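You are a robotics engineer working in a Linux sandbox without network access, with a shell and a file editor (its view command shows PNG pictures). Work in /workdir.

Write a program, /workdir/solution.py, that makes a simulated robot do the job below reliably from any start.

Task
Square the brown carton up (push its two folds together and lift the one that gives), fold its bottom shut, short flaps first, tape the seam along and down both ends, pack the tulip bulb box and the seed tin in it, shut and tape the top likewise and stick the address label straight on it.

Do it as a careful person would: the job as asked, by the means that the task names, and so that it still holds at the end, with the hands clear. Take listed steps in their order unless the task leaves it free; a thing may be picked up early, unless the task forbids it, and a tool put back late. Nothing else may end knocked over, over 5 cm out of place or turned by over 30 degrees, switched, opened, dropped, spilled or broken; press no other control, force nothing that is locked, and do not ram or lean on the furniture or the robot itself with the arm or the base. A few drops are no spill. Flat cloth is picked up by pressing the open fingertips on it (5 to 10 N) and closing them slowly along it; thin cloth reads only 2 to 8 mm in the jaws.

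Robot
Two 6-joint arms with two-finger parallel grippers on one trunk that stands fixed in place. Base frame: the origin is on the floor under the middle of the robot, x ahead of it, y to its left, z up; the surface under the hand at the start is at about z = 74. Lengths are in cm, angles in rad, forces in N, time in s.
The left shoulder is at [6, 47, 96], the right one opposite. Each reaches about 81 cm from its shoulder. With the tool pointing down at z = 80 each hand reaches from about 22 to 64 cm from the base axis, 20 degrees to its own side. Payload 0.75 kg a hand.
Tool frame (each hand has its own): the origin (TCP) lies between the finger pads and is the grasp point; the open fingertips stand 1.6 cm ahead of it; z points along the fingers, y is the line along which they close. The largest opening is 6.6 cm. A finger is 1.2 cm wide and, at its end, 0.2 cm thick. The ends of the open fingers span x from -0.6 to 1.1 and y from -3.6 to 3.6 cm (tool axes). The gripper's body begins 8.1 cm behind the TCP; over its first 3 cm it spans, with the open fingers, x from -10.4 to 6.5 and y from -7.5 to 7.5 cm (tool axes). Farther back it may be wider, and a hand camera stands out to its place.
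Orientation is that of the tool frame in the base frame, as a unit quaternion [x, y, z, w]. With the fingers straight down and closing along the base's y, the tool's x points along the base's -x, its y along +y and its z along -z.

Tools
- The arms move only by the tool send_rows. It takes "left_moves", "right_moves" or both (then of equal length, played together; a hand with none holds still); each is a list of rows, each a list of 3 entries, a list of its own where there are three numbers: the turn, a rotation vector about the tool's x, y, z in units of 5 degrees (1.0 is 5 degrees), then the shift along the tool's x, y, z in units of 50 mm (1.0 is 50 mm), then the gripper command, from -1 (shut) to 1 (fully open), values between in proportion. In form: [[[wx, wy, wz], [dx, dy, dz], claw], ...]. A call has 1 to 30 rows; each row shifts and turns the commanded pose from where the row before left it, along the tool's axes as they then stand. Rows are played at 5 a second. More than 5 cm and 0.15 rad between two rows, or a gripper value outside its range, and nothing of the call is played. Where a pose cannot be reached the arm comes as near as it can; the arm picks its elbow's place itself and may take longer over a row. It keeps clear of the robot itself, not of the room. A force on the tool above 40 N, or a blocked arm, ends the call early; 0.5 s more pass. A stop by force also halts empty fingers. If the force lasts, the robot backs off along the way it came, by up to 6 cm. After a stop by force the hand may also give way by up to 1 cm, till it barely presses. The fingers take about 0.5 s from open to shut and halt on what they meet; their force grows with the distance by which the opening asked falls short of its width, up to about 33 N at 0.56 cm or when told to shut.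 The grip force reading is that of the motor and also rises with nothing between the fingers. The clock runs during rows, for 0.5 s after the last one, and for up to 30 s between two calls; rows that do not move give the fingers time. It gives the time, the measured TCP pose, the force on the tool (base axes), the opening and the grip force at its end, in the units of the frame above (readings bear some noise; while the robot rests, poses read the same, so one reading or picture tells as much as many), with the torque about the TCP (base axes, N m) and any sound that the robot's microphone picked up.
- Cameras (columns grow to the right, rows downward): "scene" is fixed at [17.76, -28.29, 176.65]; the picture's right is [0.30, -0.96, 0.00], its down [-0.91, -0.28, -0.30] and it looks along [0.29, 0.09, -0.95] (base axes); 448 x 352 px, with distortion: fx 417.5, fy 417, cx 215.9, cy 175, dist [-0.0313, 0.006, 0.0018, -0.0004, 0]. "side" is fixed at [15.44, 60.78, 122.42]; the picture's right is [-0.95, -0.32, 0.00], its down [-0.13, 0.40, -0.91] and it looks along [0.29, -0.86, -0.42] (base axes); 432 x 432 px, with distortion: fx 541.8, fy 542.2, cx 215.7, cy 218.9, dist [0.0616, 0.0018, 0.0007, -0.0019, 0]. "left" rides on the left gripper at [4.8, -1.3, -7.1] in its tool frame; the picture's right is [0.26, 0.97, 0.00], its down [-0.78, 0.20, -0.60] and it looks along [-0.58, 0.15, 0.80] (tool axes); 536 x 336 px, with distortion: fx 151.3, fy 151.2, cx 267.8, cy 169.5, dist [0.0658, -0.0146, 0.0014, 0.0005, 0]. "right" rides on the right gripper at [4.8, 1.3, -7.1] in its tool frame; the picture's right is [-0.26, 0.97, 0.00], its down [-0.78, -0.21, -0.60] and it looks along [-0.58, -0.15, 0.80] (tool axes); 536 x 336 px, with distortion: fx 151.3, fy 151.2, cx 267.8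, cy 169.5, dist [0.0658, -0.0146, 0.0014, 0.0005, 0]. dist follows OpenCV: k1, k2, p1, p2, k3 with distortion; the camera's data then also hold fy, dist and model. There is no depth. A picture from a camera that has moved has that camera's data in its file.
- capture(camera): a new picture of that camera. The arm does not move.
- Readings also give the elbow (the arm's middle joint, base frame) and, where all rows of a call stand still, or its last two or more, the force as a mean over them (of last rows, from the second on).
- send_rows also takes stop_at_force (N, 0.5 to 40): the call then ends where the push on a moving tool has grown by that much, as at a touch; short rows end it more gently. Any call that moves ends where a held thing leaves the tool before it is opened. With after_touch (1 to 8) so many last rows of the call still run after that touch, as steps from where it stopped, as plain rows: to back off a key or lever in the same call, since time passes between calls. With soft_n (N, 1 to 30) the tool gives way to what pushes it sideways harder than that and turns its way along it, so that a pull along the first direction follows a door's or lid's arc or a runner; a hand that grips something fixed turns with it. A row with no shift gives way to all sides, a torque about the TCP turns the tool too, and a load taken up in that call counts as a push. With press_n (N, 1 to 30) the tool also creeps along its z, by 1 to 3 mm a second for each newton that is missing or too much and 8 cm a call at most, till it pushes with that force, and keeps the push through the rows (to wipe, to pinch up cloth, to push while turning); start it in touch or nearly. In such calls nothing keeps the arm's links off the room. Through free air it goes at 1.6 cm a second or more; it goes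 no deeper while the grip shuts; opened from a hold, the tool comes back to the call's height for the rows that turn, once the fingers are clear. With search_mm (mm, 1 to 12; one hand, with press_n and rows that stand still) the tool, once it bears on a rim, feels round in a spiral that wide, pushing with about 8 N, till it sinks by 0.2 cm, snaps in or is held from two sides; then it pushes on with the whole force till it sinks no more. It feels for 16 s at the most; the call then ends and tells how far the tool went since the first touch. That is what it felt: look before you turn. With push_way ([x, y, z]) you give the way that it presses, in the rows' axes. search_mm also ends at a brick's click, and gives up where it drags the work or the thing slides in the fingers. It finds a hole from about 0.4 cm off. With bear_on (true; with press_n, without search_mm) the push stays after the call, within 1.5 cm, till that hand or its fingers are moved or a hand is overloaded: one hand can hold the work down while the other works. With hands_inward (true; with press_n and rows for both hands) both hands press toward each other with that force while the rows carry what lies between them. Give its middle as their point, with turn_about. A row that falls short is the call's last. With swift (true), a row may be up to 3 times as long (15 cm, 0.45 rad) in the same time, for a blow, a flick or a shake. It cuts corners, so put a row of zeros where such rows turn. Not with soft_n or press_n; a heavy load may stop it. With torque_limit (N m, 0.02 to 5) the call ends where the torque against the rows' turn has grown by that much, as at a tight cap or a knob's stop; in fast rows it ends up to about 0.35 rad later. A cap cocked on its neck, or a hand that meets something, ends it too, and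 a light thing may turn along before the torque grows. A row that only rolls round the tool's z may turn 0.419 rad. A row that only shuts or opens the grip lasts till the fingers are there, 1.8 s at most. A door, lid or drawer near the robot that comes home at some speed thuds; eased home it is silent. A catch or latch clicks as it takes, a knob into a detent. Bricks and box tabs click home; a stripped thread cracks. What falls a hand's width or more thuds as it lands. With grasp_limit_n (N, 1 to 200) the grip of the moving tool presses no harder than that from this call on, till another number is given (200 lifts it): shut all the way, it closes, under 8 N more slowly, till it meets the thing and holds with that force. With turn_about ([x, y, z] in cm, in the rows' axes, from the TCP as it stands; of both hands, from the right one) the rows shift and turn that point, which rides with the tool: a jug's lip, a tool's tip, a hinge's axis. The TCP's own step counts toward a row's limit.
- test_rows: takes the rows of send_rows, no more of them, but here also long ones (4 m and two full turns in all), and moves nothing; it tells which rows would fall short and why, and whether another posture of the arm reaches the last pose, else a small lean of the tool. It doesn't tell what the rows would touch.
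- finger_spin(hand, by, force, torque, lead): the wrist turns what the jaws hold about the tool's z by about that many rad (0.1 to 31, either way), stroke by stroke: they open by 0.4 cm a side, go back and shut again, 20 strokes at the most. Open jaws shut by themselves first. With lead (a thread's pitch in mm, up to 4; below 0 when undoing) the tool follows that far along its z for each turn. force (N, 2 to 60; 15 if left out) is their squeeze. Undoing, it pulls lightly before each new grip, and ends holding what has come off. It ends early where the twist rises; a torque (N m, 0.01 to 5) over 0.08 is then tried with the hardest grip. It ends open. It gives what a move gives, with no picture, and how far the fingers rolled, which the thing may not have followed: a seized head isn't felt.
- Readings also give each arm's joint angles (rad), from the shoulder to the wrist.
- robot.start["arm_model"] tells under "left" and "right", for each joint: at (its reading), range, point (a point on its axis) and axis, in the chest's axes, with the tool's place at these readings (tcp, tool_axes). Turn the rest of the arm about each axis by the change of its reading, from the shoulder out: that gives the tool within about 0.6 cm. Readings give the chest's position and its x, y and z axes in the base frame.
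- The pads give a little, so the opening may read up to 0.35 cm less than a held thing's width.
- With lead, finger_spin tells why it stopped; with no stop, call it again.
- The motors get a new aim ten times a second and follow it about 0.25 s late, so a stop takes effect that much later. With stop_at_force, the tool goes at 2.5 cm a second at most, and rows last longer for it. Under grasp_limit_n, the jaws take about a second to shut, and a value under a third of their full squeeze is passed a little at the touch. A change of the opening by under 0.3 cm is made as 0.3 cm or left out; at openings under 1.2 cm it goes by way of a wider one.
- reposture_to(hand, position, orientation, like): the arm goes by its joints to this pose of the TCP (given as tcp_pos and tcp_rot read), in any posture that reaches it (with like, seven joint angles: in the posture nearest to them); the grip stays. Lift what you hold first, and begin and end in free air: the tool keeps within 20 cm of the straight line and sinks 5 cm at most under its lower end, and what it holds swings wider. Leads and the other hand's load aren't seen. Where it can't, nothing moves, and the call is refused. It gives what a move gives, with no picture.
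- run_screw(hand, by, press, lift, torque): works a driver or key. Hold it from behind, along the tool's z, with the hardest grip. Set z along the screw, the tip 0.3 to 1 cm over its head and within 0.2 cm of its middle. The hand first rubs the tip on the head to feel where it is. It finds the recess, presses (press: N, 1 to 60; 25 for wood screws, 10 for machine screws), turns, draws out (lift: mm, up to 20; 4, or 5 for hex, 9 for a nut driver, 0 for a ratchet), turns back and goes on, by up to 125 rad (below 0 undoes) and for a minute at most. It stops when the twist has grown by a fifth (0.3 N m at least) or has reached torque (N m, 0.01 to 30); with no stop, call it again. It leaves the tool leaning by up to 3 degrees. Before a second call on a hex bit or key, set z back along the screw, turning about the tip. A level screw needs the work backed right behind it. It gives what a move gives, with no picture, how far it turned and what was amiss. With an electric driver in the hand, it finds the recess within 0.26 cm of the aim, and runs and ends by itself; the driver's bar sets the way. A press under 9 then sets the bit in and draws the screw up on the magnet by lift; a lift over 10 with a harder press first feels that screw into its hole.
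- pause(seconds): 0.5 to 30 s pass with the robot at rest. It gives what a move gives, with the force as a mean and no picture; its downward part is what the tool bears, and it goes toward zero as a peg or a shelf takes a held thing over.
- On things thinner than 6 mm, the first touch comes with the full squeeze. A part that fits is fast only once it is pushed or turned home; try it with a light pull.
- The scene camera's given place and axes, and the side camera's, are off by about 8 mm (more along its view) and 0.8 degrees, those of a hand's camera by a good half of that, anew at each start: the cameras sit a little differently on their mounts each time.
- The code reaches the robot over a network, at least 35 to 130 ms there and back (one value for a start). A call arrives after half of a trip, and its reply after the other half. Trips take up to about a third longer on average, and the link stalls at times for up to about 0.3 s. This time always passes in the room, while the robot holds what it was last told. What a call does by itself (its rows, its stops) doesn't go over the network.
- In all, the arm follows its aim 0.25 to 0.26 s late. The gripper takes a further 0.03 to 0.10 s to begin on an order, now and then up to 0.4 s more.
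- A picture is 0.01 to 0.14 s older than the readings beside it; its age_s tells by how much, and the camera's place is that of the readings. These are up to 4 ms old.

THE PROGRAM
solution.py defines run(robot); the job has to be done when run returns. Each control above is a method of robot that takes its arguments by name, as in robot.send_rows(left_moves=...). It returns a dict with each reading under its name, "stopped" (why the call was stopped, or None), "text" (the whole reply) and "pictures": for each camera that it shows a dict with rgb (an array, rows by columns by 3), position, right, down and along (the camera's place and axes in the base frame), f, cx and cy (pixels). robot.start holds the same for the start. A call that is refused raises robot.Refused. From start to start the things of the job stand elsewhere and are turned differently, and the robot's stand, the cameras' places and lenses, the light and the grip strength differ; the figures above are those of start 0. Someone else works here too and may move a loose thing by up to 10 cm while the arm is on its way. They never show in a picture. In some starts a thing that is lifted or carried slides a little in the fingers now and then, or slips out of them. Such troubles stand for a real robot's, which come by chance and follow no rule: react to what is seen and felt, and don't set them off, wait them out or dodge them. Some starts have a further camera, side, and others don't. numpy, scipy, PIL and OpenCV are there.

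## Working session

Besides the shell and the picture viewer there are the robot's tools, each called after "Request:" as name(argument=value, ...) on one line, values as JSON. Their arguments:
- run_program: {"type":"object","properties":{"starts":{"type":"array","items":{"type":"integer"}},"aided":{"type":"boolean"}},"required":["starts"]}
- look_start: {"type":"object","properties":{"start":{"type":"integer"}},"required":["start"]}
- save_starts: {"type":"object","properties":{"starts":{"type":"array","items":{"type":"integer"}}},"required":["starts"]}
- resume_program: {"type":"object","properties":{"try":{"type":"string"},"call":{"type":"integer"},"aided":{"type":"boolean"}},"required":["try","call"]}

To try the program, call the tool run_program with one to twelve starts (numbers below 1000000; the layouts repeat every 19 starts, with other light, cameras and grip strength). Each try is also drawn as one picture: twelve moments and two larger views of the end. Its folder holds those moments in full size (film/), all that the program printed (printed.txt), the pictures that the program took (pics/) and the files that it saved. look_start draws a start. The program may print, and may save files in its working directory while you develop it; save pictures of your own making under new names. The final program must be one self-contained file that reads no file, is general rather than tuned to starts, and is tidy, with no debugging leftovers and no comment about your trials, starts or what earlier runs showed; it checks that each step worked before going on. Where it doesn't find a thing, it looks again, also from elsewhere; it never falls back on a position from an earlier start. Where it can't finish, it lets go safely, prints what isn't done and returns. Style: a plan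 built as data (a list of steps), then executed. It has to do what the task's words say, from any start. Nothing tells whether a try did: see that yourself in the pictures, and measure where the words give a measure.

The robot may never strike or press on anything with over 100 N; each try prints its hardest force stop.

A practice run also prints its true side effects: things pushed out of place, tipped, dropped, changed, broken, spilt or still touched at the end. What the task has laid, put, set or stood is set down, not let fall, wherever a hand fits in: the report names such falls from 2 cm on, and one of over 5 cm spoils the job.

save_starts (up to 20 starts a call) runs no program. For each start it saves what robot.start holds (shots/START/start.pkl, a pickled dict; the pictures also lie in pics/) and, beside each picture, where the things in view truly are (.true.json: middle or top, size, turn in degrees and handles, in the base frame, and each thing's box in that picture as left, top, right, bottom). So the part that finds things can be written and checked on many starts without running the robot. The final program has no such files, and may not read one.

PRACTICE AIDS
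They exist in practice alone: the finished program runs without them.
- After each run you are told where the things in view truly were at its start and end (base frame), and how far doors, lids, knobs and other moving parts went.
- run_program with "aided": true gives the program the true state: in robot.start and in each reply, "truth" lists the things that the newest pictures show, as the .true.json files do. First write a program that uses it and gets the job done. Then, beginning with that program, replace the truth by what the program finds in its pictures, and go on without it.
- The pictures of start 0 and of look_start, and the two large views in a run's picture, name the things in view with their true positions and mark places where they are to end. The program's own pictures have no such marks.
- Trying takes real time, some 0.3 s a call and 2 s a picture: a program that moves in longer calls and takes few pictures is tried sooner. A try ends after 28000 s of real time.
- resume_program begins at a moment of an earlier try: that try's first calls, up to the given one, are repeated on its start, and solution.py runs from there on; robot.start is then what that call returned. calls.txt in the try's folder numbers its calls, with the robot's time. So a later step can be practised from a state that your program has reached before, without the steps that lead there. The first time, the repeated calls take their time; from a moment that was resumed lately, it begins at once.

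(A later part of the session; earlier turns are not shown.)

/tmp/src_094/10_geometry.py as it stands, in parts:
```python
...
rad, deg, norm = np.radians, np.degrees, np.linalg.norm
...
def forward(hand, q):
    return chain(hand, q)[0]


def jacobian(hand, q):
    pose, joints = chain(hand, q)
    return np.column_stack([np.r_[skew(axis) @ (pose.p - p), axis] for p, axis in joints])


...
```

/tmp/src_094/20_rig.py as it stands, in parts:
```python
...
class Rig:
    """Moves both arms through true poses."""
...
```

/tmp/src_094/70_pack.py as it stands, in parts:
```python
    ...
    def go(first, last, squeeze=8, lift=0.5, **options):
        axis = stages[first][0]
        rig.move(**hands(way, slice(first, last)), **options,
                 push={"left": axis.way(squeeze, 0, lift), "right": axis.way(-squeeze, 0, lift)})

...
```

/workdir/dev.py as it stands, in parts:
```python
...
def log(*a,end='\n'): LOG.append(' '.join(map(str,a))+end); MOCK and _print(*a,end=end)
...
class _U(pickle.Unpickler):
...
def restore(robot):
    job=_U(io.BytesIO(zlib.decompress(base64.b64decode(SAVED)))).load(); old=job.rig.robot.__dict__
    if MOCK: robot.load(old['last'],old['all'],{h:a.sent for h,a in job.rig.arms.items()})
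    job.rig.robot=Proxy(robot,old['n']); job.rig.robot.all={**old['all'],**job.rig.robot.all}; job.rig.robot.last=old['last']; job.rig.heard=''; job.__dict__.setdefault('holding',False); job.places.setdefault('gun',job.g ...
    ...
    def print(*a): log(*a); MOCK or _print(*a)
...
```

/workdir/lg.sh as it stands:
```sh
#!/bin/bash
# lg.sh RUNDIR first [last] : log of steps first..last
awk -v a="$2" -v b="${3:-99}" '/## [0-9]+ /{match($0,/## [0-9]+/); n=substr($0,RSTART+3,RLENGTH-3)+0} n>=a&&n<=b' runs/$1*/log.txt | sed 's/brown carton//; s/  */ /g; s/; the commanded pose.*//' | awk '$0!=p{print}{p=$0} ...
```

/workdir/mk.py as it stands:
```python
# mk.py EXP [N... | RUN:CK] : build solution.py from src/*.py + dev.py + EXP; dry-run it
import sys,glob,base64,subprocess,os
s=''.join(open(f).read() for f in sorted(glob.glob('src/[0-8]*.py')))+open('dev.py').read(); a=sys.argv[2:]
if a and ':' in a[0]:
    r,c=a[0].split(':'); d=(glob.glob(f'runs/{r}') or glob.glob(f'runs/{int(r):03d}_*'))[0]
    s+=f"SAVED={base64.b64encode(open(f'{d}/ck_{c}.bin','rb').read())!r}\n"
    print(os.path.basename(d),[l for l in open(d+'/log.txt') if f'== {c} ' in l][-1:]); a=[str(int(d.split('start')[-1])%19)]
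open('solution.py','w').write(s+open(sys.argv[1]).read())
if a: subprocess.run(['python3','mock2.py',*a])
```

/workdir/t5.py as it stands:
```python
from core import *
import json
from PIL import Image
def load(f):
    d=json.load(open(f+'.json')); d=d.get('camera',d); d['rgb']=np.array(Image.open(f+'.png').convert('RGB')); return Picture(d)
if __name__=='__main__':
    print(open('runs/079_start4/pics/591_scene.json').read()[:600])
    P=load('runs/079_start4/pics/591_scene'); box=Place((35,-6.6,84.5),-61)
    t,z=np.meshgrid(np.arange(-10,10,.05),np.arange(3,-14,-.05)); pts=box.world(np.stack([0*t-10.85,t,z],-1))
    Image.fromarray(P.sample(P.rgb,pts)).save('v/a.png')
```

```bash
cd /workdir && cat src/70_pack.py; W=200 ./lg.sh 096_start4 13; W=200 ./lg.sh 096_start7 13
```

```text
# ---------------------------------------------------------------- turning over

def at_ends(axis, angle, off=0, steeper=0):
    """Both hands at the end walls, on the axis that the carton has been turned about by angle."""
    return {hand: tip(axis.at(side * (LONG + CARD / 2 + off)),
                      turn(axis.way(1), angle + lead) @ aim(axis.yaw + 90 + 90 * side, pitch * cos(angle + lead), 180))
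            for hand, side, pitch, lead in (("left", -1, 15 + steeper, np.copysign(15, angle)), ("right", 1, 20 + steeper / 2, 0))}


def turn_over(job):
    """Squeeze the end walls between the open fingertips, level with the centre of mass, and roll both hands."""
    rig, goal = job.rig, job.places["packing"]
    start, end = job.box.moved(z=-HIGH - 1.3), goal.moved(z=-HIGH + 1.3)
    high = [Place((*place.p[:2], 98), place.yaw) for place in (start, end)]
    turning = [(high[0].toward(high[1], angle / 180), angle) for angle in range(0, 181, 20)]
    stages = [(start.moved(z=14), 0, 4), (start, 0, 2), (start, 0), *turning,
              (end.moved(z=1.5), 180, 0, 18), (end, 180, 0, 18), (end, 180, 3, 18), (end.moved(z=18), 180, 5, 10)]

    def hands(way, part=slice(None)):
        return {hand: [at_ends(axis, way * angle, *more)[hand] for axis, angle, *more in stages[part]] for hand in HANDS}

    way = max((1.0, -1.0), key=lambda w: min(rig.arms[hand].posture(path)[0] for hand, path in hands(w).items()))

    def go(first, last, squeeze=8, lift=0.5, **options):
        axis = stages[first][0]
        rig.move(**hands(way, slice(first, last)), **options,
                 push={"left": axis.way(squeeze, 0, lift), "right": axis.way(-squeeze, 0, lift)})

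    rig.left.grip = rig.right.grip = 1
    rig.fly(**hands(way))
    go(1, 2, 0, 0)
    rig.settle(*HANDS)
    go(2, 3, 0, 0, step=0.6)
    rig.press(rows=4, left=start.way(8), right=start.way(-8))
    go(3, 4, step=2)
    job.trace("box")
    go(4, 7)
    go(7, 10)
    go(10, -3, step=2)
    job.trace("box")
    go(-3, -2, lift=0, step=0.5, hold=1)
    rig.press(rows=3, left=0 * Z, right=0 * Z)
    go(-2, None, 0, 0, step=2)
    rig.park()
    job.box = goal


def shift_carton(job, goal):
    """Squeeze the end walls of the upright carton and slide it to a place."""
    rig = job.rig
    start, end = (place.moved(z=1.3 - HIGH) for place in (job.box, goal))

    def hands(*stages):
        return {hand: [at_ends(axis.moved(z=up), 180, off, 18)[hand] for axis, up, off in stages] for hand in HANDS}

    rig.left.grip = rig.right.grip = 1
    rig.fly(**hands((start, 14, 3), (start, 0, 0), (end, 0, 0), (end, 14, 3)))
    rig.move(**hands((start, 0, 2)))
    rig.settle(*HANDS, within=0.25)
    rig.move(step=0.8, **hands((start, 0, 0)))
    rig.press(rows=3, left=start.way(6), right=start.way(-6))
    rig.move(step=1.2, hold=1, push={"left": end.way(6), "right": end.way(-6)}, **hands((end, 0.3, 0)))
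    rig.press(left=0 * Z, right=0 * Z)
    rig.move(**hands((end, 0, 3), (end, 14, 4)))
    rig.park()
    job.box = goal


# ---------------------------------------------------------------- carrying the tulip box and the tin

def best_way(arm, ways, onward=False):
    """Of several paths, the first that keeps well off the joint limits, or else the best; onward: from where the arm is."""
    rated = []
    for way in ways:
        rated.append((arm.leeway(arm.goal, [arm.target, *way]) if onward else arm.posture(way)[0], way))
        if rated[-1][0] > 0.12:
            break
    return max(rated, key=lambda r: r[0])[1]


def over_item(item, place, up=0, tilt=0, lean=0):
    """The TCP pose at the top of an item that tilts toward the shoulder; the fingers also lean along the item."""
    R = turn(np.cross(heading(azimuth(place.p - SHOULDER["left"])), Z), tilt)
    return Pose(place.at(z=up) + (item.height - 0.02 * lean) * R[:, 2], R @ aim(place.yaw, 90 - lean))


def grasps(item, place):
    """The item's place, turned to each way in which the fingers can take it."""
    outward = azimuth(place.p - SHOULDER["left"])
    if item.oblong:
        return sorted((place, place.moved(yaw=180)), key=lambda turned: abs(wrap(turned.yaw - outward)))
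    return [Place(place.p, outward + by) for by in (0, 45, -45, 90, -90, 135, -135)]


def carry(job, item, ways):
    """Take an item by its top along the best of ways(place): over it, at it, ..., just over its goal, at its goal."""
    rig, place = job.rig, job.items[item]
    path = best_way(rig.left, ways(place))
    rig.left.grip = 1
    rig.fly(left=path)
    rig.move(left=shifted(path[1], 4 * Z))
    rig.settle("left")
    job.confirm_item(item)
    rig.move(left=path[1], step=1)
    rig.jaws(rows=6, limit=15, left=-1)
    job.trace("item", item)
    if abs(rig.left.width - item.width) > 0.8:
        raise Trouble(f"the fingers missed the {item.name}")
    rig.move(left=path[2:-3], step=2.5, push={"left": item.weight * Z})
    rig.settle("left", within=0.25)
    rig.move(left=path[-3:-1], step=1.5)
    rig.settle("left", within=0.25)
    rig.move(left=path[-1], step=0.7, hold=1)
    job.trace("item", item)
    rig.left.push, rig.left.trim = 0 * Z, np.zeros(6)
    rig.jaws(left=grip_for(item.width + 0.9))
    rig.move(left=path[:-5:-1][1:], step=2)
    rig.park()


def move_item(job, item, goal):
    """Stand an item elsewhere on the table."""
    def ways(place):
        for lean, start, turned in product((0, 12, 22, 32, 42), grasps(item, place), (0, 180)):
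            if lean == 0 or abs(wrap(start.yaw - azimuth(place.p - SHOULDER["left"]))) < 90:
                end = Place(goal.p, start.yaw + wrap(goal.yaw - start.yaw, 180) * item.oblong + turned)
                yield [over_item(item, at, up, lean=lean) for at, up in (
                    (start, 8), (start, -0.2), (start, 9.5), (start.toward(end, 0.5), 10),
                    (end, 9.5), (end, 6), (end, 1.5), (end, -0.2))]

    carry(job, item, ways)
    job.items[item] = goal


def pack(job, item):
    """Stand an item in the carton, with the hand turned so that its rail passes between the flaps."""
    box, floor = job.box, -2 * HIGH + 1.5 * CARD
    spot, turned, tilt, lean = item.stowage

    def ways(place):
        for start, yaw in product(grasps(item, place), (turned, -turned)):
            t = 8.6 * sin(lean) * sin(yaw)
            inside = [over_item(item, box.moved(s, t, floor, yaw), *stage, lean) for s, *stage in (
                (-3.5, 19.5, 12 + lean / 2), (min(spot, -2), 9, 7), (spot, 3.2, tilt + 1), (spot, 0, tilt))]
            yield [over_item(item, start, *stage, lean) for stage in ((8, 0), (-0.2, 0), (8, 2), (19.5, 12))] + inside

    carry(job, item, ways)
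    job.items[item] = box.moved(spot, 0, floor, turned)
## 13 turn the carton over
 l tip [32.7 -1.4 98. ] err [-0.37 -0.1 -0.31] [ 0.4 -0.2 -0.8] F [-10. 15. -6.] w 6.58
 r tip [ 43.9 -19.9 98. ] err [ 0.53 -0.13 0.81] [ 1.9 0.4 -1.1] F [ 10. -15. -3.] w 6.56
 backB=90 frontB=90 leftB=90 leftW=88 rightB=90 c=[ 38.4 -10.4 99.4] yaw=-57 ez=0.03 a=[ 0.02 -0.02 -1. ]
 [ 368 ['heard: thud', 'stopped in row 20 (right hand): the force on the tool passed its limit at 49 N (the readings are from after the stop)
Trouble with 'turn the carton over': stopped in row 20 (right hand): the force on the tool passed its limit at 49 N (the readings are from after the stop)
GAVE UP at 13
## 13 turn the carton over
 l tip [33.1 -2.7 98. ] err [ 0.39 0.46 -0.66] [0.7 0.3 0.5] F [-9. 17. -5.] w 6.6
 r tip [ 44. -21.5 98. ] err [ 0.34 -0.02 1.18] [ 2.5 -0.3 -0.9] F [ 9. -15. -1.] w 6.56
 backB=90 frontB=90 leftB=90 leftW=88 rightB=90 c=[ 38.5 -11.6 99.3] yaw=-59 ez=0.07 a=[ 0.03 -0.06 -1. ]
 [ 342 ['heard: thud', 'stopped in row 20 (right hand): the force on the tool passed its limit at 58 N (the readings are from after the stop)
Trouble with 'turn the carton over': stopped in row 20 (right hand): the force on the tool passed its limit at 58 N (the readings are from after the stop)
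GAVE UP at 13
```

```bash
cd /workdir && ls runs/096_start4 runs/096_start4/film; tail -14 runs/096_start4/calls.txt | cut -c1-200; cat fv.py; cat src/40_things.py | head -50
```

```text
runs/096_start4:
calls.txt
ck_1.bin
ck_10.bin
ck_11.bin
ck_12.bin
ck_13.bin
ck_2.bin
ck_3.bin
ck_4.bin
ck_5.bin
ck_6.bin
ck_7.bin
ck_8.bin
ck_9.bin
film
film.png
log.txt
pics
printed.txt
solution.py

runs/096_start4/film:
00_0s.png
01_34s.png
02_78s.png
03_137s.png
04_183s.png
05_224s.png
06_270s.png
07_353s.png
08_408s.png
09_484s.png
10_568s.png
11_617s.png
363 589.4 s send_rows
364 589.5 s capture
365 592.6 s send_rows
366 595.6 s send_rows
367 600.3 s send_rows
368 601.5 s send_rows
369 603.3 s send_rows
370 606.5 s reposture_to
371 611.5 s send_rows
372 612.5 s send_rows
373 613.3 s reposture_to
374 614.5 s send_rows
375 615.5 s send_rows
376 616.5 s send_rows
# fv.py RUN slice [x0 y0 x1 y1] [scale] : film frames -> v/a.png
import sys,glob
from PIL import Image,ImageDraw
r=glob.glob(f'runs/{int(sys.argv[1]):03d}_*')[0]; F=eval('sorted(glob.glob(r+"/film/*.png"))['+sys.argv[2]+']')
b=tuple(map(int,sys.argv[3:7])) if len(sys.argv)>6 else (150,60,520,330); k=float(sys.argv[7]) if len(sys.argv)>7 else 1
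w,h=int((b[2]-b[0])*k),int((b[3]-b[1])*k); n=min(4,len(F)); im=Image.new('RGB',(w*n,h*((len(F)+n-1)//n)))
for i,f in enumerate(F):
    t=Image.open(f).crop(b).resize((w,h),Image.LANCZOS); ImageDraw.Draw(t).text((2,2),f.split('/')[-1],fill='yellow'); im.paste(t,(w*(i%n),h*(i//n)))
im.save('v/a.png')


# ---------------------------------------------------------------- the things' measures and shapes

CARD, FLAP = 0.35, 7.5
LONG, WIDE, HIGH = 10.68, 7.68, 5.15  # from the carton's middle to its walls' and long flaps' creases
FLAT = 2 * (LONG + WIDE)  # from fold to fold of the flat carton
ON_FLAPS, ON_BOTTOM = TABLE + 2 * HIGH + FLAP - 0.05, TABLE + 2 * HIGH + 0.1  # heights of the upper creases
ROLLER, ROLLER_RADIUS = vec(23.45, -3.27, 0), 1.25  # in the gun's frame, from the handle's middle
NOSE, GUN_LEVEL = 24.0, TABLE + 2.9
GUN_HEFT = vec(45, 4, 0)
PINCH = 0.6  # how far ahead of the TCP a handle pivots
LABEL, LABEL_LEVEL = (11.4, 7.6), TABLE + 7.5

# An item's stowage: how far right of the carton's middle it goes, and the turn, tilt and lean of the hand there.
Item = namedtuple("Item", "name length width height oblong weight stowage")
TULIPS = Item("tulip bulb box", 13.0, 5.2, 7.0, True, 1.5, (0.4, 90, 5, 0))
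TIN = Item("seed tin", 5.5, 5.5, 7.5, False, 1.0, (-5.7, 141, 1, 16))


def both_ways(half):
    return -half, half


def tube_shape(angle):
    """The lying carton, from its left fold, with its side walls raised by angle."""
    s, z = 2 * WIDE * cos(angle), 2 * WIDE * abs(sin(angle))
    ends, width = vec(0.22, 2 * LONG - 0.22), both_ways(HIGH + FLAP + 0.1)
    return [("card", np.vstack([cuboid(ends, width, (0, CARD)), cuboid(ends + s, width, z + 1.5 * CARD)]))]


def box_shape(level, shear=0, near=0, far=0, left=0, right=0, *sway):
    """The standing carton, from the middle of its upper creases, with its flaps bent in by these angles."""
    def walls(z):
        return cuboid(both_ways(LONG + CARD / 2), both_ways(WIDE + CARD / 2), z)

    def flap(out, half, reach, z, angle):
        crease = np.outer(both_ways(half), np.cross(Z, out)) + (reach + CARD / 2) * out + z * Z
        return np.vstack([crease, crease + FLAP * (cos(angle) * Z - sin(angle) * out)])

    parts = [walls((-2 * HIGH, 0))]
    if level == ON_FLAPS:
        parts.append(np.vstack([walls(-2 * HIGH), walls(TABLE - level) + (*sway, 0)]))
    if near < 80:
        parts += [flap(-Y, LONG - 0.2, WIDE, 0, near), flap(Y, LONG - 0.2, WIDE, 0, far)]
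    if left < 30:
        parts += [flap(-X, WIDE - 0.3, LONG, -0.4, left), flap(X, WIDE - 0.3, LONG, -0.4, right)]
    parts = [("card", part) for part in parts] + [("lit card", walls(CARD / 2))] * int(near >= 80)
    return [(shade, part + np.outer(part[:, 1] * sin(shear), X)) for shade, part in parts]
```

```bash
cd /workdir && cat mock2.py; cat e1.py; cat t13.py | head -30
```

```text
import sys,pickle,json,numpy as np,os,io,contextlib,traceback,glob,time
os.environ['MOCK']='1'
ns={'__name__':'sol'}; exec(compile(open('solution.py').read(),'solution.py','exec'),ns); globals().update({k:v for k,v in ns.items() if not k.startswith('__')})
from scipy.spatial import cKDTree
def blk(x,y,z): return np.stack(np.meshgrid(*[np.linspace(a,b,int((b-a)/1.5)+2) for a,b in (x,y,z)]),-1).reshape(-1,3)
BODY=np.vstack([blk((-1.3,1.3),(-7.5,7.5),(-9.8,-7.5)),blk((-10.6,-2),(-2.3,2.3),(-14,-10)),blk((2,5.3),(-2,2),(-9.3,-7.2)),blk((6.4,6.5),(-2,2),(-8.4,-8.3)),blk((-2.5,2.5),(-3,3),(-22,-10))])
def cloud(h,q,w):
    P,J=chain(h,q); f=np.array([[x*(0.6+0.28*min(d,7)),y*(w/2+k*(0.2+0.33*min(d,6))),1.6-d] for d in range(10) for x in (-1,0,1) for y in (-1,1) for k in (0,1)])
    arm=[p+d for p in np.linspace(J[2][0],J[4][0],12) for d in 2.5*np.vstack([np.eye(3),-np.eye(3)])]
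    return np.vstack([np.vstack([BODY,f])@P.R.T+P.p,arm])
def where(): return [f.name+':'+str(f.lineno) for f in traceback.extract_stack() if f.filename=='solution.py' and f.lineno>L0 and f.lineno<L1][-1:]
src=open('solution.py').read().split('\n'); L0=[i for i,l in enumerate(src) if 'squaring the carton' in l][0]; L1=[i for i,l in enumerate(src) if 'development harness' in l][0]
class M:
    class Refused(Exception): pass
    job=None; step=0
    def __init__(s,a):
        s.start=pickle.load(open(f'shots/{a}/start.pkl','rb')); T={}
        for f in sorted(glob.glob(f'shots/{a}/pics/*.true.json')): T.update({t['name']:t for t in json.load(open(f))['things']})
        s.load(s.start,T); s.n=0; s.near={}; s.m=9; s.rows=0; s.T=T
    def load(s,last,truth,sent=None):
        s.l=dict(last); s.l.pop('pictures',0); s.l.pop('truth',0); s.l.update(stopped=None,text=''); s.truth=list(truth.values()); s.start['truth']=s.truth
        s.q={h:np.delete(s.l[h+'_joint angles'],2)*JOINT_SIGN[h] for h in HANDS}; s.p=sent or {h:forward(h,s.q[h]) for h in HANDS}
    def warn(s,what,d):
        w=where(); k=f"{s.step}.{w[0].split(':')[0] if w else ''} {what}"; s.near[k]=round(min(float(d),s.near.get(k,9)),2 if 'room' in what else 1)
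    def send_rows(s,**k):
        for i in range(max(len(k.get(h+'_moves',[])) for h in HANDS)):
          C={}
          for h in HANDS:
            for w,d,g in k.get(h+'_moves',[])[i:i+1]:
                assert norm(d)<=1.0001 and norm(w)*rad(5)<=0.1501 and abs(g)<=1,(w,d,g)
                p,R=s.p[h]; s.p[h]=Pose(p+R@np.array(d)*5,R@rot(np.array(w)*rad(5))); q=inverse(h,s.p[h],s.q[h]); s.rows+=1
                if np.abs(q-s.q[h]).max()>0.45: s.warn(h[0]+' jump room',-np.abs(q-s.q[h]).max())
                s.q[h]=q
                if room(q)<0.02: s.warn(h[0]+' room'+str(np.argmin(np.r_[np.minimum(q-JOINT_LOW,JOINT_HIGH-q),abs(q[4])-0.1])),room(q))
                s.l[h+'_gripper_width']=max(3.3*(g+1),s.floor(h))
                j=s.job
                if j and j.label and j.gun and j.leaflet is not None:
                    C[h]=c=cloud(h,s.q[h],s.l[h+'_gripper_width']); c[:,2]+=max(0,74-c[:,2].min()); B={'stand':[STAND],'leaflet':j.leaflet}; w=(where() or [''])[0].split(':')[0]
                    if h=='right' and j.rig.right.lever.any(): g=np.vstack([drum(12.4,2.5,(-2.5,2.5),5.5),drum(23.45,-3.27,(-2.6,2.6),1.25)]); c=np.vstack([c,(g@j.held.R.T+j.held.p)@s.p[h].R.T+s.p[h].p])
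                    if w!='take_label': B['feeder']=feeder_blocks(j.label)
                    else: B['feeder']=feeder_blocks(j.label)[:1]; B['box']=[Block(j.box,both_ways(LONG+0.2),both_ways(WIDE+0.2),(-11,0.3))]
                    if w not in('take_gun','return_gun') and j.held is None: B['gun']=gun_blocks(j.gun)
                    if w!='carry': B.update({it.name[:3]:[item_block(it,p)] for it,p in j.items.items() if p.p[2]==TABLE})
                    for n,bs in B.items():
                        d=min([b.distance(c).min() for b in bs]+[9])
                        if d<(0.7 if w!='take_label' or n!='feeder' else -0.2): s.warn(h[0]+' '+n,d)
            s.l[h+'_joint angles']=list(np.insert(s.q[h]*JOINT_SIGN[h],2,0))
          if norm(s.p['left'].p-s.p['right'].p)<30:
            A,B=[C[h] if h in C else cloud(h,s.q[h],s.l[h+'_gripper_width']) for h in HANDS]; d=cKDTree(A).query(B,distance_upper_bound=3)[0].min()
            if d<1.0: s.warn('hands',d)
        for h in HANDS: s.l[h+'_joint angles']=list(np.insert(s.q[h]*JOINT_SIGN[h],2,0))
        s.n+=1; return dict(s.l,text='heard: rip, snap' if 'roll' in (where() or [''])[0] else '')
    def floor(s,h):
        w=[f.name for f in traceback.extract_stack()]; return 5.3 if 'carry' in w else 2.2 if h=='right' and ('take_gun' in w or 'tape_seam' in w or 'return_gun' in w) else 0
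    def reposture_to(s,hand,position,orientation,like):
        s.p[hand]=Pose(np.array(position),Rotation.from_quat(orientation).as_matrix()); s.q[hand]=np.delete(like,2)*JOINT_SIGN[hand]; return s.send_rows()
    def capture(s,camera): return {'pictures':s.start['pictures'],'truth':s.truth}
    def pause(s,seconds): return dict(s.l)
if not os.environ.get('FF'): ns['STIFFNESS']=STIFFNESS*1e3; ns['SAG']=0*SAG; ns['FRICTION']=0*FRICTION
def ideal(m):
    T=m.T; J=ns['Job']
    def lying(j):
        if j.flat is None:
            n='brown carton left wall' if 'brown carton left wall' in T else 'brown carton back wall'; t=T[n]; yaw=azimuth(vec(*t['axis']))+90
            j.flat=Place(vec(*t['centre'][:2],TABLE)-(7.68 if 'left' in n else 26)*heading(yaw),wrap(yaw)); j.angle=2
    def item(j,it): t=T[it.name]; return j.items.setdefault(it,Place((*t['centre'][:2],TABLE),t['yaw']))
    def label(j): l=T['address label']; j.label=Place(l['centre'],l['yaw']+90)
    G=json.load(open('guns.json'))
    def gun(j): g=G[str(A)]; j.gun=Place((*g[:2],GUN_LEVEL),g[2])
    J.find_lying_carton=lying; J.find_item=item; J.find_label=label; J.find_gun=gun; J.confirm_item=lambda j,it:0; J.find_gun_in_hand=lambda j:0
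    def box(j,near,*a,**k): j.box=near; j.flaps=a[0]; return 0
    J.find_box=box; ns['PLAN'][0]=ns['PLAN'][0]._replace(action=lambda j:j.rig.park())
    if os.path.exists('mock_extra.py'): exec(open('mock_extra.py').read(),{**globals(),'J':J})
for A in sys.argv[1:]:
    m=M(A); ideal(m); o=io.StringIO(); t0=time.time()
    try:
        with contextlib.redirect_stdout(o): ns['run'](m)
        print(A,'calls',m.n,'rows',m.rows,f'{time.time()-t0:.0f}s',m.near,*[l for l in o.getvalue().split('\n') if l.startswith(('Trouble','GAVE'))or os.environ.get('P') and l.startswith(('   places','   az','   pinch'))],sep=' ')
    except Exception as e:
        print(A,o.getvalue()[-300:]); print(''.join(traceback.format_exception(e)[2:])[-900:])
    if os.environ.get('V'): print(o.getvalue())
TRACE={'item','label'}
def run(robot):
    job=restore(robot); job.places['top']=Place((39.3,-10.6,ON_BOTTOM),-60); job.items={it:p for it,p in zip((TULIPS,TIN),job.items.values())}
    go(robot,15,job=job)
from t7 import *
from t5 import load
import glob,sys
def getjob(run,ck):
    import io,zlib,pickle
    class U(pickle.Unpickler):
        def persistent_load(s,n): return globals()[n]
    return U(io.BytesIO(zlib.decompress(open(f'runs/{run}/ck_{ck}.bin','rb').read()))).load()
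def scenes(run):
    j=getjob(run,1); out=[]
    for f in sorted(glob.glob(f'runs/{run}/pics/*scene.png')):
        P=load(f[:-4]); P.nudge(j.eyes.scene_error); P.name=f.split('/')[-1]; out.append(P)
    return out
def sheet_of(ims,cols):
    w,h=ims[0].size; M=Image.new('RGB',(w*cols,h*((len(ims)+cols-1)//cols)))
    for i,t in enumerate(ims): M.paste(t,(w*(i%cols),h*(i//cols)))
    M.save('v/a.png')
if __name__=='__main__':
    ims=[]
    for run in ('081_start4','081_start0'):
        P=scenes(run)[3]; print(P.name)
        for a,sp in ((2,1),(28,12)):
            g=search(P,tube_shape(a),TABLE,range(-135,-39,5)); p,x,m=locate([P],tube_shape,g,[a],(3,3,10,sp)); print(pl(g),pl(p),x,m); ims.append(draw(P,[put(p,tube_shape(*x))],2).crop((200,150,800,650)))
    sheet_of(ims,2)
```

```bash
cd /workdir && cat > e2.py <<'E'
def run(robot):
    job=restore(robot); o=Rig.play
    def play(s,tracks,**k):
        if len(tracks)==2 and len(tracks['right'])>15:
            for a,b in list(zip(tracks['left'],tracks['right']))[::2]:
                P=forward('right',b); J=jacobian('right',b); J[:3]/=20
                log(deg(a).round(),deg(b).round(),P.p.round(1),round(np.linalg.svd(J)[1].min(),2))
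        o(s,tracks,**k)
    Rig.play=play
    go(robot,13,14,job=job)
E
V=1 python3 mk.py e2.py 096_start7:13; python3 - <<'E'
from PIL import Image
im=Image.open('/workdir/runs/096_start7/film.png'); print(im.size); im.crop((0,600,im.size[0],1000)).save('/workdir/v/a.png')
E
```

```text
7 calls 18 rows 212 1s {'13.go l stand': -0.0}
## 13 turn the carton over
[-51.  11. 130.  37. -45. -60.] [ 16.  41.  77.  75. 105. -68.] [ 43.  -16.9  98.6] 0.46
[-51.   9. 130.  39. -41. -52.] [ 17.  40.  76.  72. 103. -76.] [ 42.8 -16.4  98.7] 0.45
[-51.   7. 131.  39. -38. -42.] [ 18.  38.  77.  70. 101. -85.] [ 42.7 -16.   98.8] 0.45
[-52.   6. 132.  36. -35. -31.] [ 18.  36.  79.  69.  97. -94.] [ 42.4 -15.5  98.9] 0.45
[-52.   4. 133.  31. -34. -17.] [  19.   33.   82.   69.   93. -104.] [ 42.2 -15.   98.9] 0.46
[-53.   4. 134.  26. -34.  -3.] [  19.   31.   86.   69.   88. -114.] [ 42.  -14.5  98.9] 0.47
[-54.   6. 135.  21. -35.   7.] [  20.   31.   88.   69.   85. -121.] [ 41.9 -14.3  97. ] 0.47
[-55.  11. 135.  16. -36.  10.] [  20.   34.   90.   68.   82. -125.] [ 41.9 -14.2  93.1] 0.47
[-56.  16. 134.  12. -36.  14.] [  21.   38.   91.   67.   78. -129.] [ 41.9 -14.2  89.2] 0.46
[-57.  22. 133.   8. -36.  17.] [  21.   42.   91.   67.   75. -132.] [ 41.9 -14.1  85.3] 0.45
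== 14 call 346 t 529

096_start7 ['== 13 call 328 t 529\n']
(1280, 1000)
```

```bash
cd /workdir && W=200 ./lg.sh 092 13 13; diff /tmp/src_094/70_pack.py src/70_pack.py | head -20; grep -n "def at_ends" -A22 runs/092*/solution.py | tail -18; W=150 ./lg.sh 096_start7 11 12
```

```text
## 13 turn the carton over
 l tip [34.2 -3.6 98. ] err [-0.16 0.12 -0.42] [ 0.8 0. -0.4] F [-9. 16. -5.] w 6.59
 r tip [ 45.2 -22.3 98. ] err [ 0.42 -0.07 0.99] [ 2.4 0.3 -1.2] F [ 9. -14. -2.] w 6.55
 backB=90 frontB=90 leftB=90 leftW=88 rightB=90 c=[ 39.7 -13.2 99.2] yaw=-59 ez=0.05 a=[ 0.03 -0.04 -1. ]
 l tip [33.2 4.7 82. ] err [ 0.04 0.23 -0.07] [ 0.3 -0.4 -0.1] F [-7. 17. 2.] w 6.59
 r tip [ 41.7 -15.3 82. ] err [0.63 0.27 0.76] [ 1.7 -0. -0.9] F [ 2. -15. 3.] w 6.55
 backB=90 frontB=90 leftB=90 leftW=88 rightB=90 c=[36.6 -5.7 81.1] yaw=-70 ez=0.03 a=[-0.02 0.02 1. ]
 see standing carton (37.0,-5.7,-69) [-1.5 0.7 0.7 -0.6 1.8 0. 0. ] m=0.43 #351 | wall [-0.1 7.3 -5.2] 0.5
== 14 call 351 t 564
1489-
1490-
1491-def turn_over(job):
1492-    """Squeeze the end walls between the open fingertips, level with the centre of mass, and roll both hands."""
1493-    rig, goal = job.rig, job.places["upright"]
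1494-    start, end = job.box.moved(z=-HIGH - 1.3), goal.moved(z=-HIGH + 1.3)
1495-    high = [Place((*place.p[:2], 98), place.yaw) for place in (start, end)]
1496-    turning = [(high[0].toward(high[1], angle / 180), angle, 0) for angle in range(0, 181, 20)]
1497-    stages = [(start.moved(z=14), 0, 4), (start, 0, 2), (start, 0, 0), *turning,
1498-              (end.moved(z=1.5), 180, 0), (end, 180, 0), (end, 180, 3), (end.moved(z=18), 180, 5)]
1499-
1500-    def hands(way, part=slice(None)):
1501-        return {hand: [at_ends(axis, way * angle, off)[hand] for axis, angle, off in stages[part]] for hand in HANDS}
1502-
1503-    way = max((1.0, -1.0), key=lambda w: min(rig.arms[hand].posture(path)[0] for hand, path in hands(w).items()))
1504-
1505-    def go(first, last, squeeze=8, lift=0.5, **options):
1506-        axis = stages[first][0]
## 11 tape the bottom
 [-12.6 0. -5. ] [-12.6 -0.2 -5.4] [-5. 4. -3.] 2.16 true [-12.7 0. -4.9] lean -3
RIP [-10.1 0.1 -5. ] [-8.4 1.3 -4.8] [-10. 5. -3.] 2.38 true [-11.9 1.2 -4.6] lean -10
RIP [-10.1 -0.7 -3.5] [-8.2 0.8 -2.9] [-9. 3. -7.] 2.38 true [-12. 0.3 -2.8] lean -11
RIP [-10.1 -1.2 -1.5] [-8.2 0.3 -0.9] [-9. 3. -8.] 2.38 true [-11.8 -0.1 -0.7] lean -10
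 [-11.5 -1.3 -0.3] [-9.7 -0.4 0.2] [ 2. -3. -6.] 2.26 true [-11.6 -0.5 0.3] lean -6
 [-11.5 -1.1 1.7] [-10.7 -0.9 1.8] [ 3. -4. -8.] 2.16 true [-11.2 -0.8 1.9] lean -3
 [-9.3 -0.6 1.7] [-8.4 -0.3 1.6] [-5. 5. -1.] 2.16 true [-9.1 -0.3 1.6] lean -4
RIP [-9. -0.4 1.4] [-9. -1.4 1.2] [-2. 3. 6.] 2.16 true [-9.5 -1.1 1.3] lean -5
RIP [-6. 0.5 1.4] [-7.7 -1. 1.3] [-3. 3. 5.] 2.16 true [-7.7 -0.6 1.4] lean -8
RIP [-3.1 1.1 1.4] [-3.9 -0. 1.3] [-3. 4. 5.] 2.16 true [-4. 0.3 1.3] lean -11
RIP, RIP [-0.2 1.1 1.4] [0.4 0.4 1.3] [-2. 2. 3.] 2.16 true [0.2 0.9 1.3] lean -16
RIP [2.6 0.8 1.4] [3.7 0. 1.2] [-0. 2. 6.] 2.16 true [3.2 0.5 1.3] lean -23
RIP [5.5 0.8 1.4] [ 7.2 -0.4 0.2] [-1. -1. 7.] 2.28 true [4.8 0.1 1.2] lean -35
RIP [8.4 1. 1.4] [ 9.9 -0.6 -0.2] [-3. -2. 6.] 2.3 true [7.4 0. 1.2] lean -42
RIP [13.6 1.4 1.4] [13.9 1.5 1.1] [-3. -4. -4.] 2.16 true [13.8 2. 0.9] lean -59
 [13.8 0.5 -3.2] [14. 0.5 -3.6] [-3. -2. -4.] 2.16 true [13.6 1.1 -3.6] lean -80
RIP [12.1 0.2 -3.2] [12. -0.6 -4. ] [ 9. 0. -0.] 2.22 true [12.1 0.4 -5.2] lean -80
 [12.1 0.5 -3.7] [12.1 -0.4 -4.4] [ 4. -4. -2.] 2.22 true [12. 0.8 -5.7] lean -80
 [12.1 0.8 -4.2] [12.1 -0.1 -4.9] [ 5. -4. -2.] 2.22 true [12.1 1.1 -6.4] lean -80
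 [12.1 0.8 -4.7] [12.1 0.1 -5.5] [ 4. -4. -1.] 2.22 true [12.1 1.2 -6.9] lean -80
 [12.1 0.8 -6. ] [10.8 1.4 -4.9] [ 7. 4. -6.] 2.28 true [12.3 2.8 -6.3] lean -47
SNAP [12.1 -0.1 -6. ] [10.7 1. -4.6] [ 7. 5. -6.] 2.28 true [12.1 2.3 -5.6] lean -40
== 12 call 317 t 510
## 12 put the tape gun back
 gun [37.6, -49.9, 99.7] 16.0 60 [76.8, 106.5]
 r tip [ 39. -49.6 99. ] err [ 0.12 -0.16 0.22] [-0.5 -0.6 -0. ] F [ 3. -3. -7.] w 2.16
 gun [28.0, -53.6, 76.7] 18.0 2 [73.6, 80.4]
 r tip [ 28.7 -52.9 76. ] err [ 0.98 -0.52 0.32] [-0.5 -1.5 -0.4] F [-7. 1. 12.] w 2.16
 see tape gun (29.1,-53.7,20) m=0.76 #328 err [1.1 0. ] 2
 see standing carton (38.5,-12.1,-60) [ 0.6 90. 90. 90. 90. 0.3 -0. ] m=0.65 #328 | wall [-0.3 -8.1 -5.2] 0.2
== 13 call 328 t 529
```

View /workdir/v/a.png

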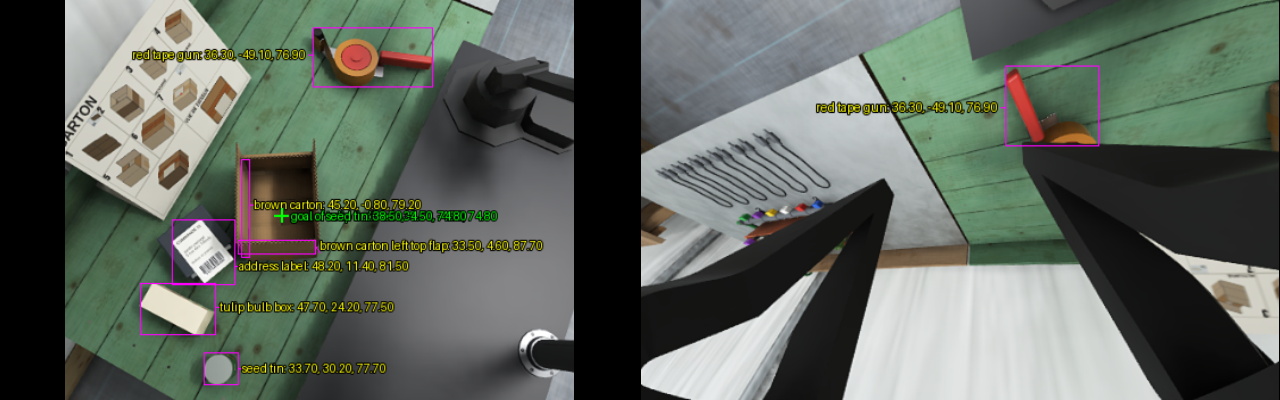

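```bash
cd /workdir && W=150 ./lg.sh 096_start13 4 6;  W=150 ./lg.sh 096_start2 6 6; W=150 ./lg.sh 096_start4 6 6
```

```text
## 4 slide the flat carton to where there is room
 see lying carton (30.2,-11.0,-89) [1.4] m=0.93 #98 | c=[ 30. -29.3 74.6] yaw=-90 ez=0.00 a=[1. 0. 0.]
 see lying carton (29.8,-10.8,-63) [1.5] m=0.93 #113 | 
Trouble with 'slide the flat carton to where there is room': the flat carton did not come along
## 4 slide the flat carton to where there is room
 see lying carton (29.8,-10.8,-63) [1.5] m=0.93 #117 | 
 see lying carton (32.4,-9.8,-72) [1.3] m=0.94 #132 | 
== 5 call 132 t 217
## 5 push the folds together and lift one
 see lying carton (32.4,-9.8,-72) [1.3] m=0.94 #132 | 
 [ 141 ["stopped in row 10 (left hand): the force on the tool changed by as much as was asked
 [ 144 ["stopped in row 9 (right hand): the force on the tool changed by as much as was asked
 floor -0.1 -0.1
 l tip [32.3 -9.1 73.9] err [-0.03 0.04 0. ] [ 0.1 0.1 -0.7] F [-7. 24. 8.] w 0.0
 r tip [ 43.4 -44.5 74. ] err [-0.02 0.61 0.68] [ 3.2 -0.1 -4.2] F [ 9. -25. -3.] w 0.0
 l tip [32.3 -9.1 73.9] err [ 0.01 -0.01 0.01] [-0.2 0.2 -0.1] F [-6. 21. 1.] w 0.0
 r tip [ 43.3 -44.5 75.8] err [0.9 1.2 1.46] [ 4.3 -1.7 -4.6] F [ 4. -22. 3.] w 0.0
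 l tip [32.2 -9.2 73.9] err [0.11 0.02 0.14] [-0.2 0.3 0.4] F [-5. 13. 0.] w 0.0
 r tip [ 42.6 -42.2 82.2] err [0.49 1.5 1.12] [ 3.4 -0.9 -2.2] F [ 2. -7. -1.] w 0.0
 l tip [32.2 -9.2 73.9] err [ 0.02 0.06 -0.08] [ 0.4 -0. -0.2] F [ 2. -4. -4.] w 0.0
 r tip [ 40.4 -35.3 87.8] err [0.04 1.24 0.96] [ 2.4 -0.6 -0.9] F [ 2. -2. -2.] w 0.0
 see lying carton (32.2,-9.1,-72) [19.9] m=0.87 #160 | c=[ 37.1 -26.1 77.1] yaw=-73 ez=0.00 a=[0.96 0.29 0. ]
== 6 call 160 t 266
## 6 square the carton up
 see lying carton (32.2,-9.1,-72) [19.9] m=0.87 #160 | c=[ 37.1 -26.1 77.1] yaw=-73 ez=0.00 a=[0.96 0.29 0. ]
 l tip [32. -8.7 74.6] err [ 0.08 0.48 -0.09] [0.8 0. 0.1] F [-8. 18. 18.] w 6.56
 r tip [ 42.1 -39.1 78.4] err [-0.07 -0.02 -0.18] [-0.1 0.2 0.1] F [ 5. -1. -2.] w 6.6
 leftW=18 c=[ 37. -26. 76.8] yaw=-73 ez=0.00 a=[0.96 0.29 0. ]
 l tip [31.9 -8.5 74.6] err [ 0.27 0.28 -0.04] [ 0.4 -0.2 0.2] F [-1. 2. 9.] w 6.59
 r tip [ 40.5 -34.3 85.1] err [0.19 0.09 0.54] [ 1.3 -0.5 -0.4] F [ 5. -6. 3.] w 6.6
 leftW=46 c=[ 36.2 -23.3 80.7] yaw=-73 ez=0.06 a=[0.96 0.29 0. ]
 [ 174 ['stopped in row 18 (right hand): the force on the tool passed its limit at 46 N (the readings are from after the stop)
Trouble with 'square the carton up': stopped in row 18 (right hand): the force on the tool passed its limit at 46 N (the readings are from after the s
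## 6 square the carton up
 see lying carton (33.3,-10.7,-76) [15.] m=0.90 #181 | c=[ 37. -28.2 76.6] yaw=-78 ez=0.00 a=[0.98 0.21 0. ]
 l tip [ 33.2 -10.3 74.6] err [0.12 0.27 0.34] [ 0.5 -1.4 -0.5] F [-10. 16. 16.] w 6.6
 r tip [ 40.9 -41.8 77.2] err [-0.04 -0.16 -0.02] [ 0.1 0.1 -0.1] F [ 5. -0. -3.] w 6.6
 leftW=13 c=[ 36.9 -28.2 76.1] yaw=-78 ez=0.00 a=[0.98 0.21 0. ]
 l tip [ 33.2 -10. 74.6] err [ 0.1 -0.01 0.3 ] [ 0.3 -2.1 -1.5] F [-0. 1. 9.] w 6.56
 r tip [ 39.6 -36.4 85.1] err [-0.2 0.05 0.39] [ 1.3 -0.1 -0.8] F [ 3. -3. 1.] w 6.6
 leftW=47 c=[ 36.1 -25.1 80.5] yaw=-78 ez=0.04 a=[0.98 0.21 0. ]
 [ 194 ['stopped in row 18 (right hand): the force on the tool passed its limit at 41 N (the readings are from after the stop)
Trouble with 'square the carton up': stopped in row 18 (right hand): the force on the tool passed its limit at 41 N (the readings are from after the s
GAVE UP at 6
## 6 square the carton up
 see lying carton (32.5,-5.1,-89) [24.1] m=0.99 #123 | c=[ 32.7 -22.9 77.1] yaw=-89 ez=0.00 a=[1. 0.02 0. ] front err [0.2 0.2] 0.2
 l tip [32.4 -4.7 74.6] err [ 0.45 0.39 -0.09] [ 0.4 -0.1 0.3] F [-4. 12. 14.] w 6.59
 r tip [ 33.1 -36.2 79.5] err [-0.15 -0.08 -0.25] [-0.1 0.7 -0.4] F [ 2. 0. -2.] w 6.59
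 leftW=22 c=[ 32.6 -22.6 77.2] yaw=-89 ez=0.00 a=[1. 0.02 0. ]
 l tip [32.4 -4.4 74.6] err [ 0.47 -0. -0.02] [ 0.3 -0.2 0.4] F [ 3. -1. 5.] w 6.56
 r tip [ 33. -31.6 85.1] err [0.34 0.23 0.98] [ 1.7 -0.9 -0.5] F [ -6. -10. 8.] w 6.62
 leftT=3 leftW=47 c=[ 32.6 -20.1 80.9] yaw=-89 ez=0.07 a=[1. 0.01 0. ]
 [ 134 ['stopped in row 10 (right hand): the force on the tool passed its limit at 42 N (the readings are from after the stop)
Trouble with 'square the carton up': stopped in row 10 (right hand): the force on the tool passed its limit at 42 N (the readings are from after the s
## 6 square the carton up
 see lying carton (32.9,-7.7,-95) [20.2] m=0.98 #141 | c=[ 31.4 -25.6 76.4] yaw=-94 ez=0.00 a=[ 1. -0.07 0. ] front err [0. 0.2] -0.5
 l tip [32.9 -7.3 74.6] err [ 0.52 0.51 -0.13] [ 0.6 -0.2 0.2] F [-5. 10. 14.] w 6.59
 r tip [ 30.4 -39.1 78.5] err [ 0.13 -0.15 -0.13] [-0.3 -0.1 -0.3] F [ 3. -1. -3.] w 6.59
 leftW=17 c=[ 31.6 -25.2 76.6] yaw=-94 ez=0.00 a=[ 1. -0.07 0. ]
 l tip [32.9 -7. 74.6] err [ 0.49 0.12 -0.06] [ 0.4 -0.3 0.3] F [-1. 4. 10.] w 6.59
 r tip [ 30.8 -34.1 85.1] err [0.33 0.48 0.61] [ 1. -0.6 -0.5] F [-1. -2. -4.] w 6.59
 leftW=49 c=[ 32. -22.1 80.6] yaw=-94 ez=0.03 a=[ 1. -0.07 0. ]
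 l tip [32.9 -6.8 75.7] err [ 0.4 0.67 -0.69] [ 1. -0.1 0.2] F [0. 5. 0.] w 6.59
 r tip [ 31.6 -23.5 87.9] err [0.44 0.71 0.57] [ 1.5 -0.5 -0.7] F [-3. -3. 7.] w 6.59
 leftW=98 c=[ 32.6 -16. 81.8] yaw=-93 ez=0.00 a=[ 1. -0.06 0. ]
 [ 158 ["stopped in row 8 (right hand): the force on the tool changed by as much as was asked
 l tip [33.5 0.3 94.7] err [-0.09 0.12 0.44] [ 0.1 -0. -0.2] F [ 0. -1. -3.] w 6.59
 r tip [ 31.7 -20.7 84.2] err [-0.09 0.26 0.04] [ 0.6 -0. -0.1] F [4. 3. 0.] w 6.59
 leftW=135 c=[ 32.2 -16.6 79.7] yaw=-95 ez=0.00 a=[ 1. -0.08 0. ]
 see lying carton (33.0,-12.6,-96) [97.3] m=0.95 #169 | c=[ 31.7 -21.7 81.9] yaw=-95 ez=0.00 a=[ 1. -0.08 0. ] front err [ 0.3 -1.7] -0.7
== 7 call 169 t 284
## 6 square the carton up
 see lying carton (38.6,1.9,-97) [22.] m=0.99 #119 | front err [0.1 0. ] -0.4
Trouble with 'square the carton up': the left arm cannot change its posture: it found no way there; nothing moved
## 6 square the carton up
 see lying carton (38.6,1.9,-97) [22.] m=0.99 #126 | front err [0.1 0. ] -0.4
 l tip [38.6 2.3 74.6] err [0.43 0.73 0.1 ] [0.6 0.3 0.3] F [-13. 18. 23.] w 6.6
 r tip [ 34.5 -29.2 79. ] err [ 0.38 -0.13 0.06] [-0. -0.5 -0.1] F [-3. -2. 2.] w 6.6
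 leftW=21 c=[ 36.3 -15.3 77.1] yaw=-97 ez=0.00 a=[ 0.99 -0.12 0. ]
 l tip [38.6 2.6 74.6] err [0.43 0.37 0.16] [0.3 0. 0.3] F [-4. 10. 16.] w 6.6
 r tip [ 35.1 -24.3 85.1] err [0.11 0.41 0.31] [ 0.9 -0.2 -0.4] F [ 0. -2. -3.] w 6.6
 leftW=51 c=[ 36.6 -12. 80.3] yaw=-97 ez=0.01 a=[ 0.99 -0.12 0. ]
 l tip [38.7 2.8 75.7] err [ 0.33 0.51 -0.45] [ 0.3 -0.1 0.4] F [1. 2. 0.] w 6.6
 r tip [ 36.5 -13.9 87.9] err [0.45 0.41 0.71] [ 1.3 -0.7 -1. ] F [-2. -3. 5.] w 6.6
 leftW=99 c=[37.4 -6.4 81.8] yaw=-96 ez=0.00 a=[ 0.99 -0.11 0. ]
 [ 142 ["stopped in row 7 (right hand): the force on the tool changed by as much as was asked
 l tip [40.1 13.8 94.7] err [-0.01 0.09 0.53] [ 0. -1. -0.3] F [ 1. -1. -2.] w 6.6
 r tip [37. -7.4 84.5] err [-0.05 0.13 0.02] [ 0.2 -0. 0. ] F [4. 4. 0.] w 6.6
 leftW=135 c=[37.2 -3.3 79.6] yaw=-96 ez=0.00 a=[ 0.99 -0.11 0. ]
 see lying carton (38.0,2.6,-97) [87.1] m=0.99 #153 | front err [0.1 0.3] -0.7
== 7 call 153 t 255
```

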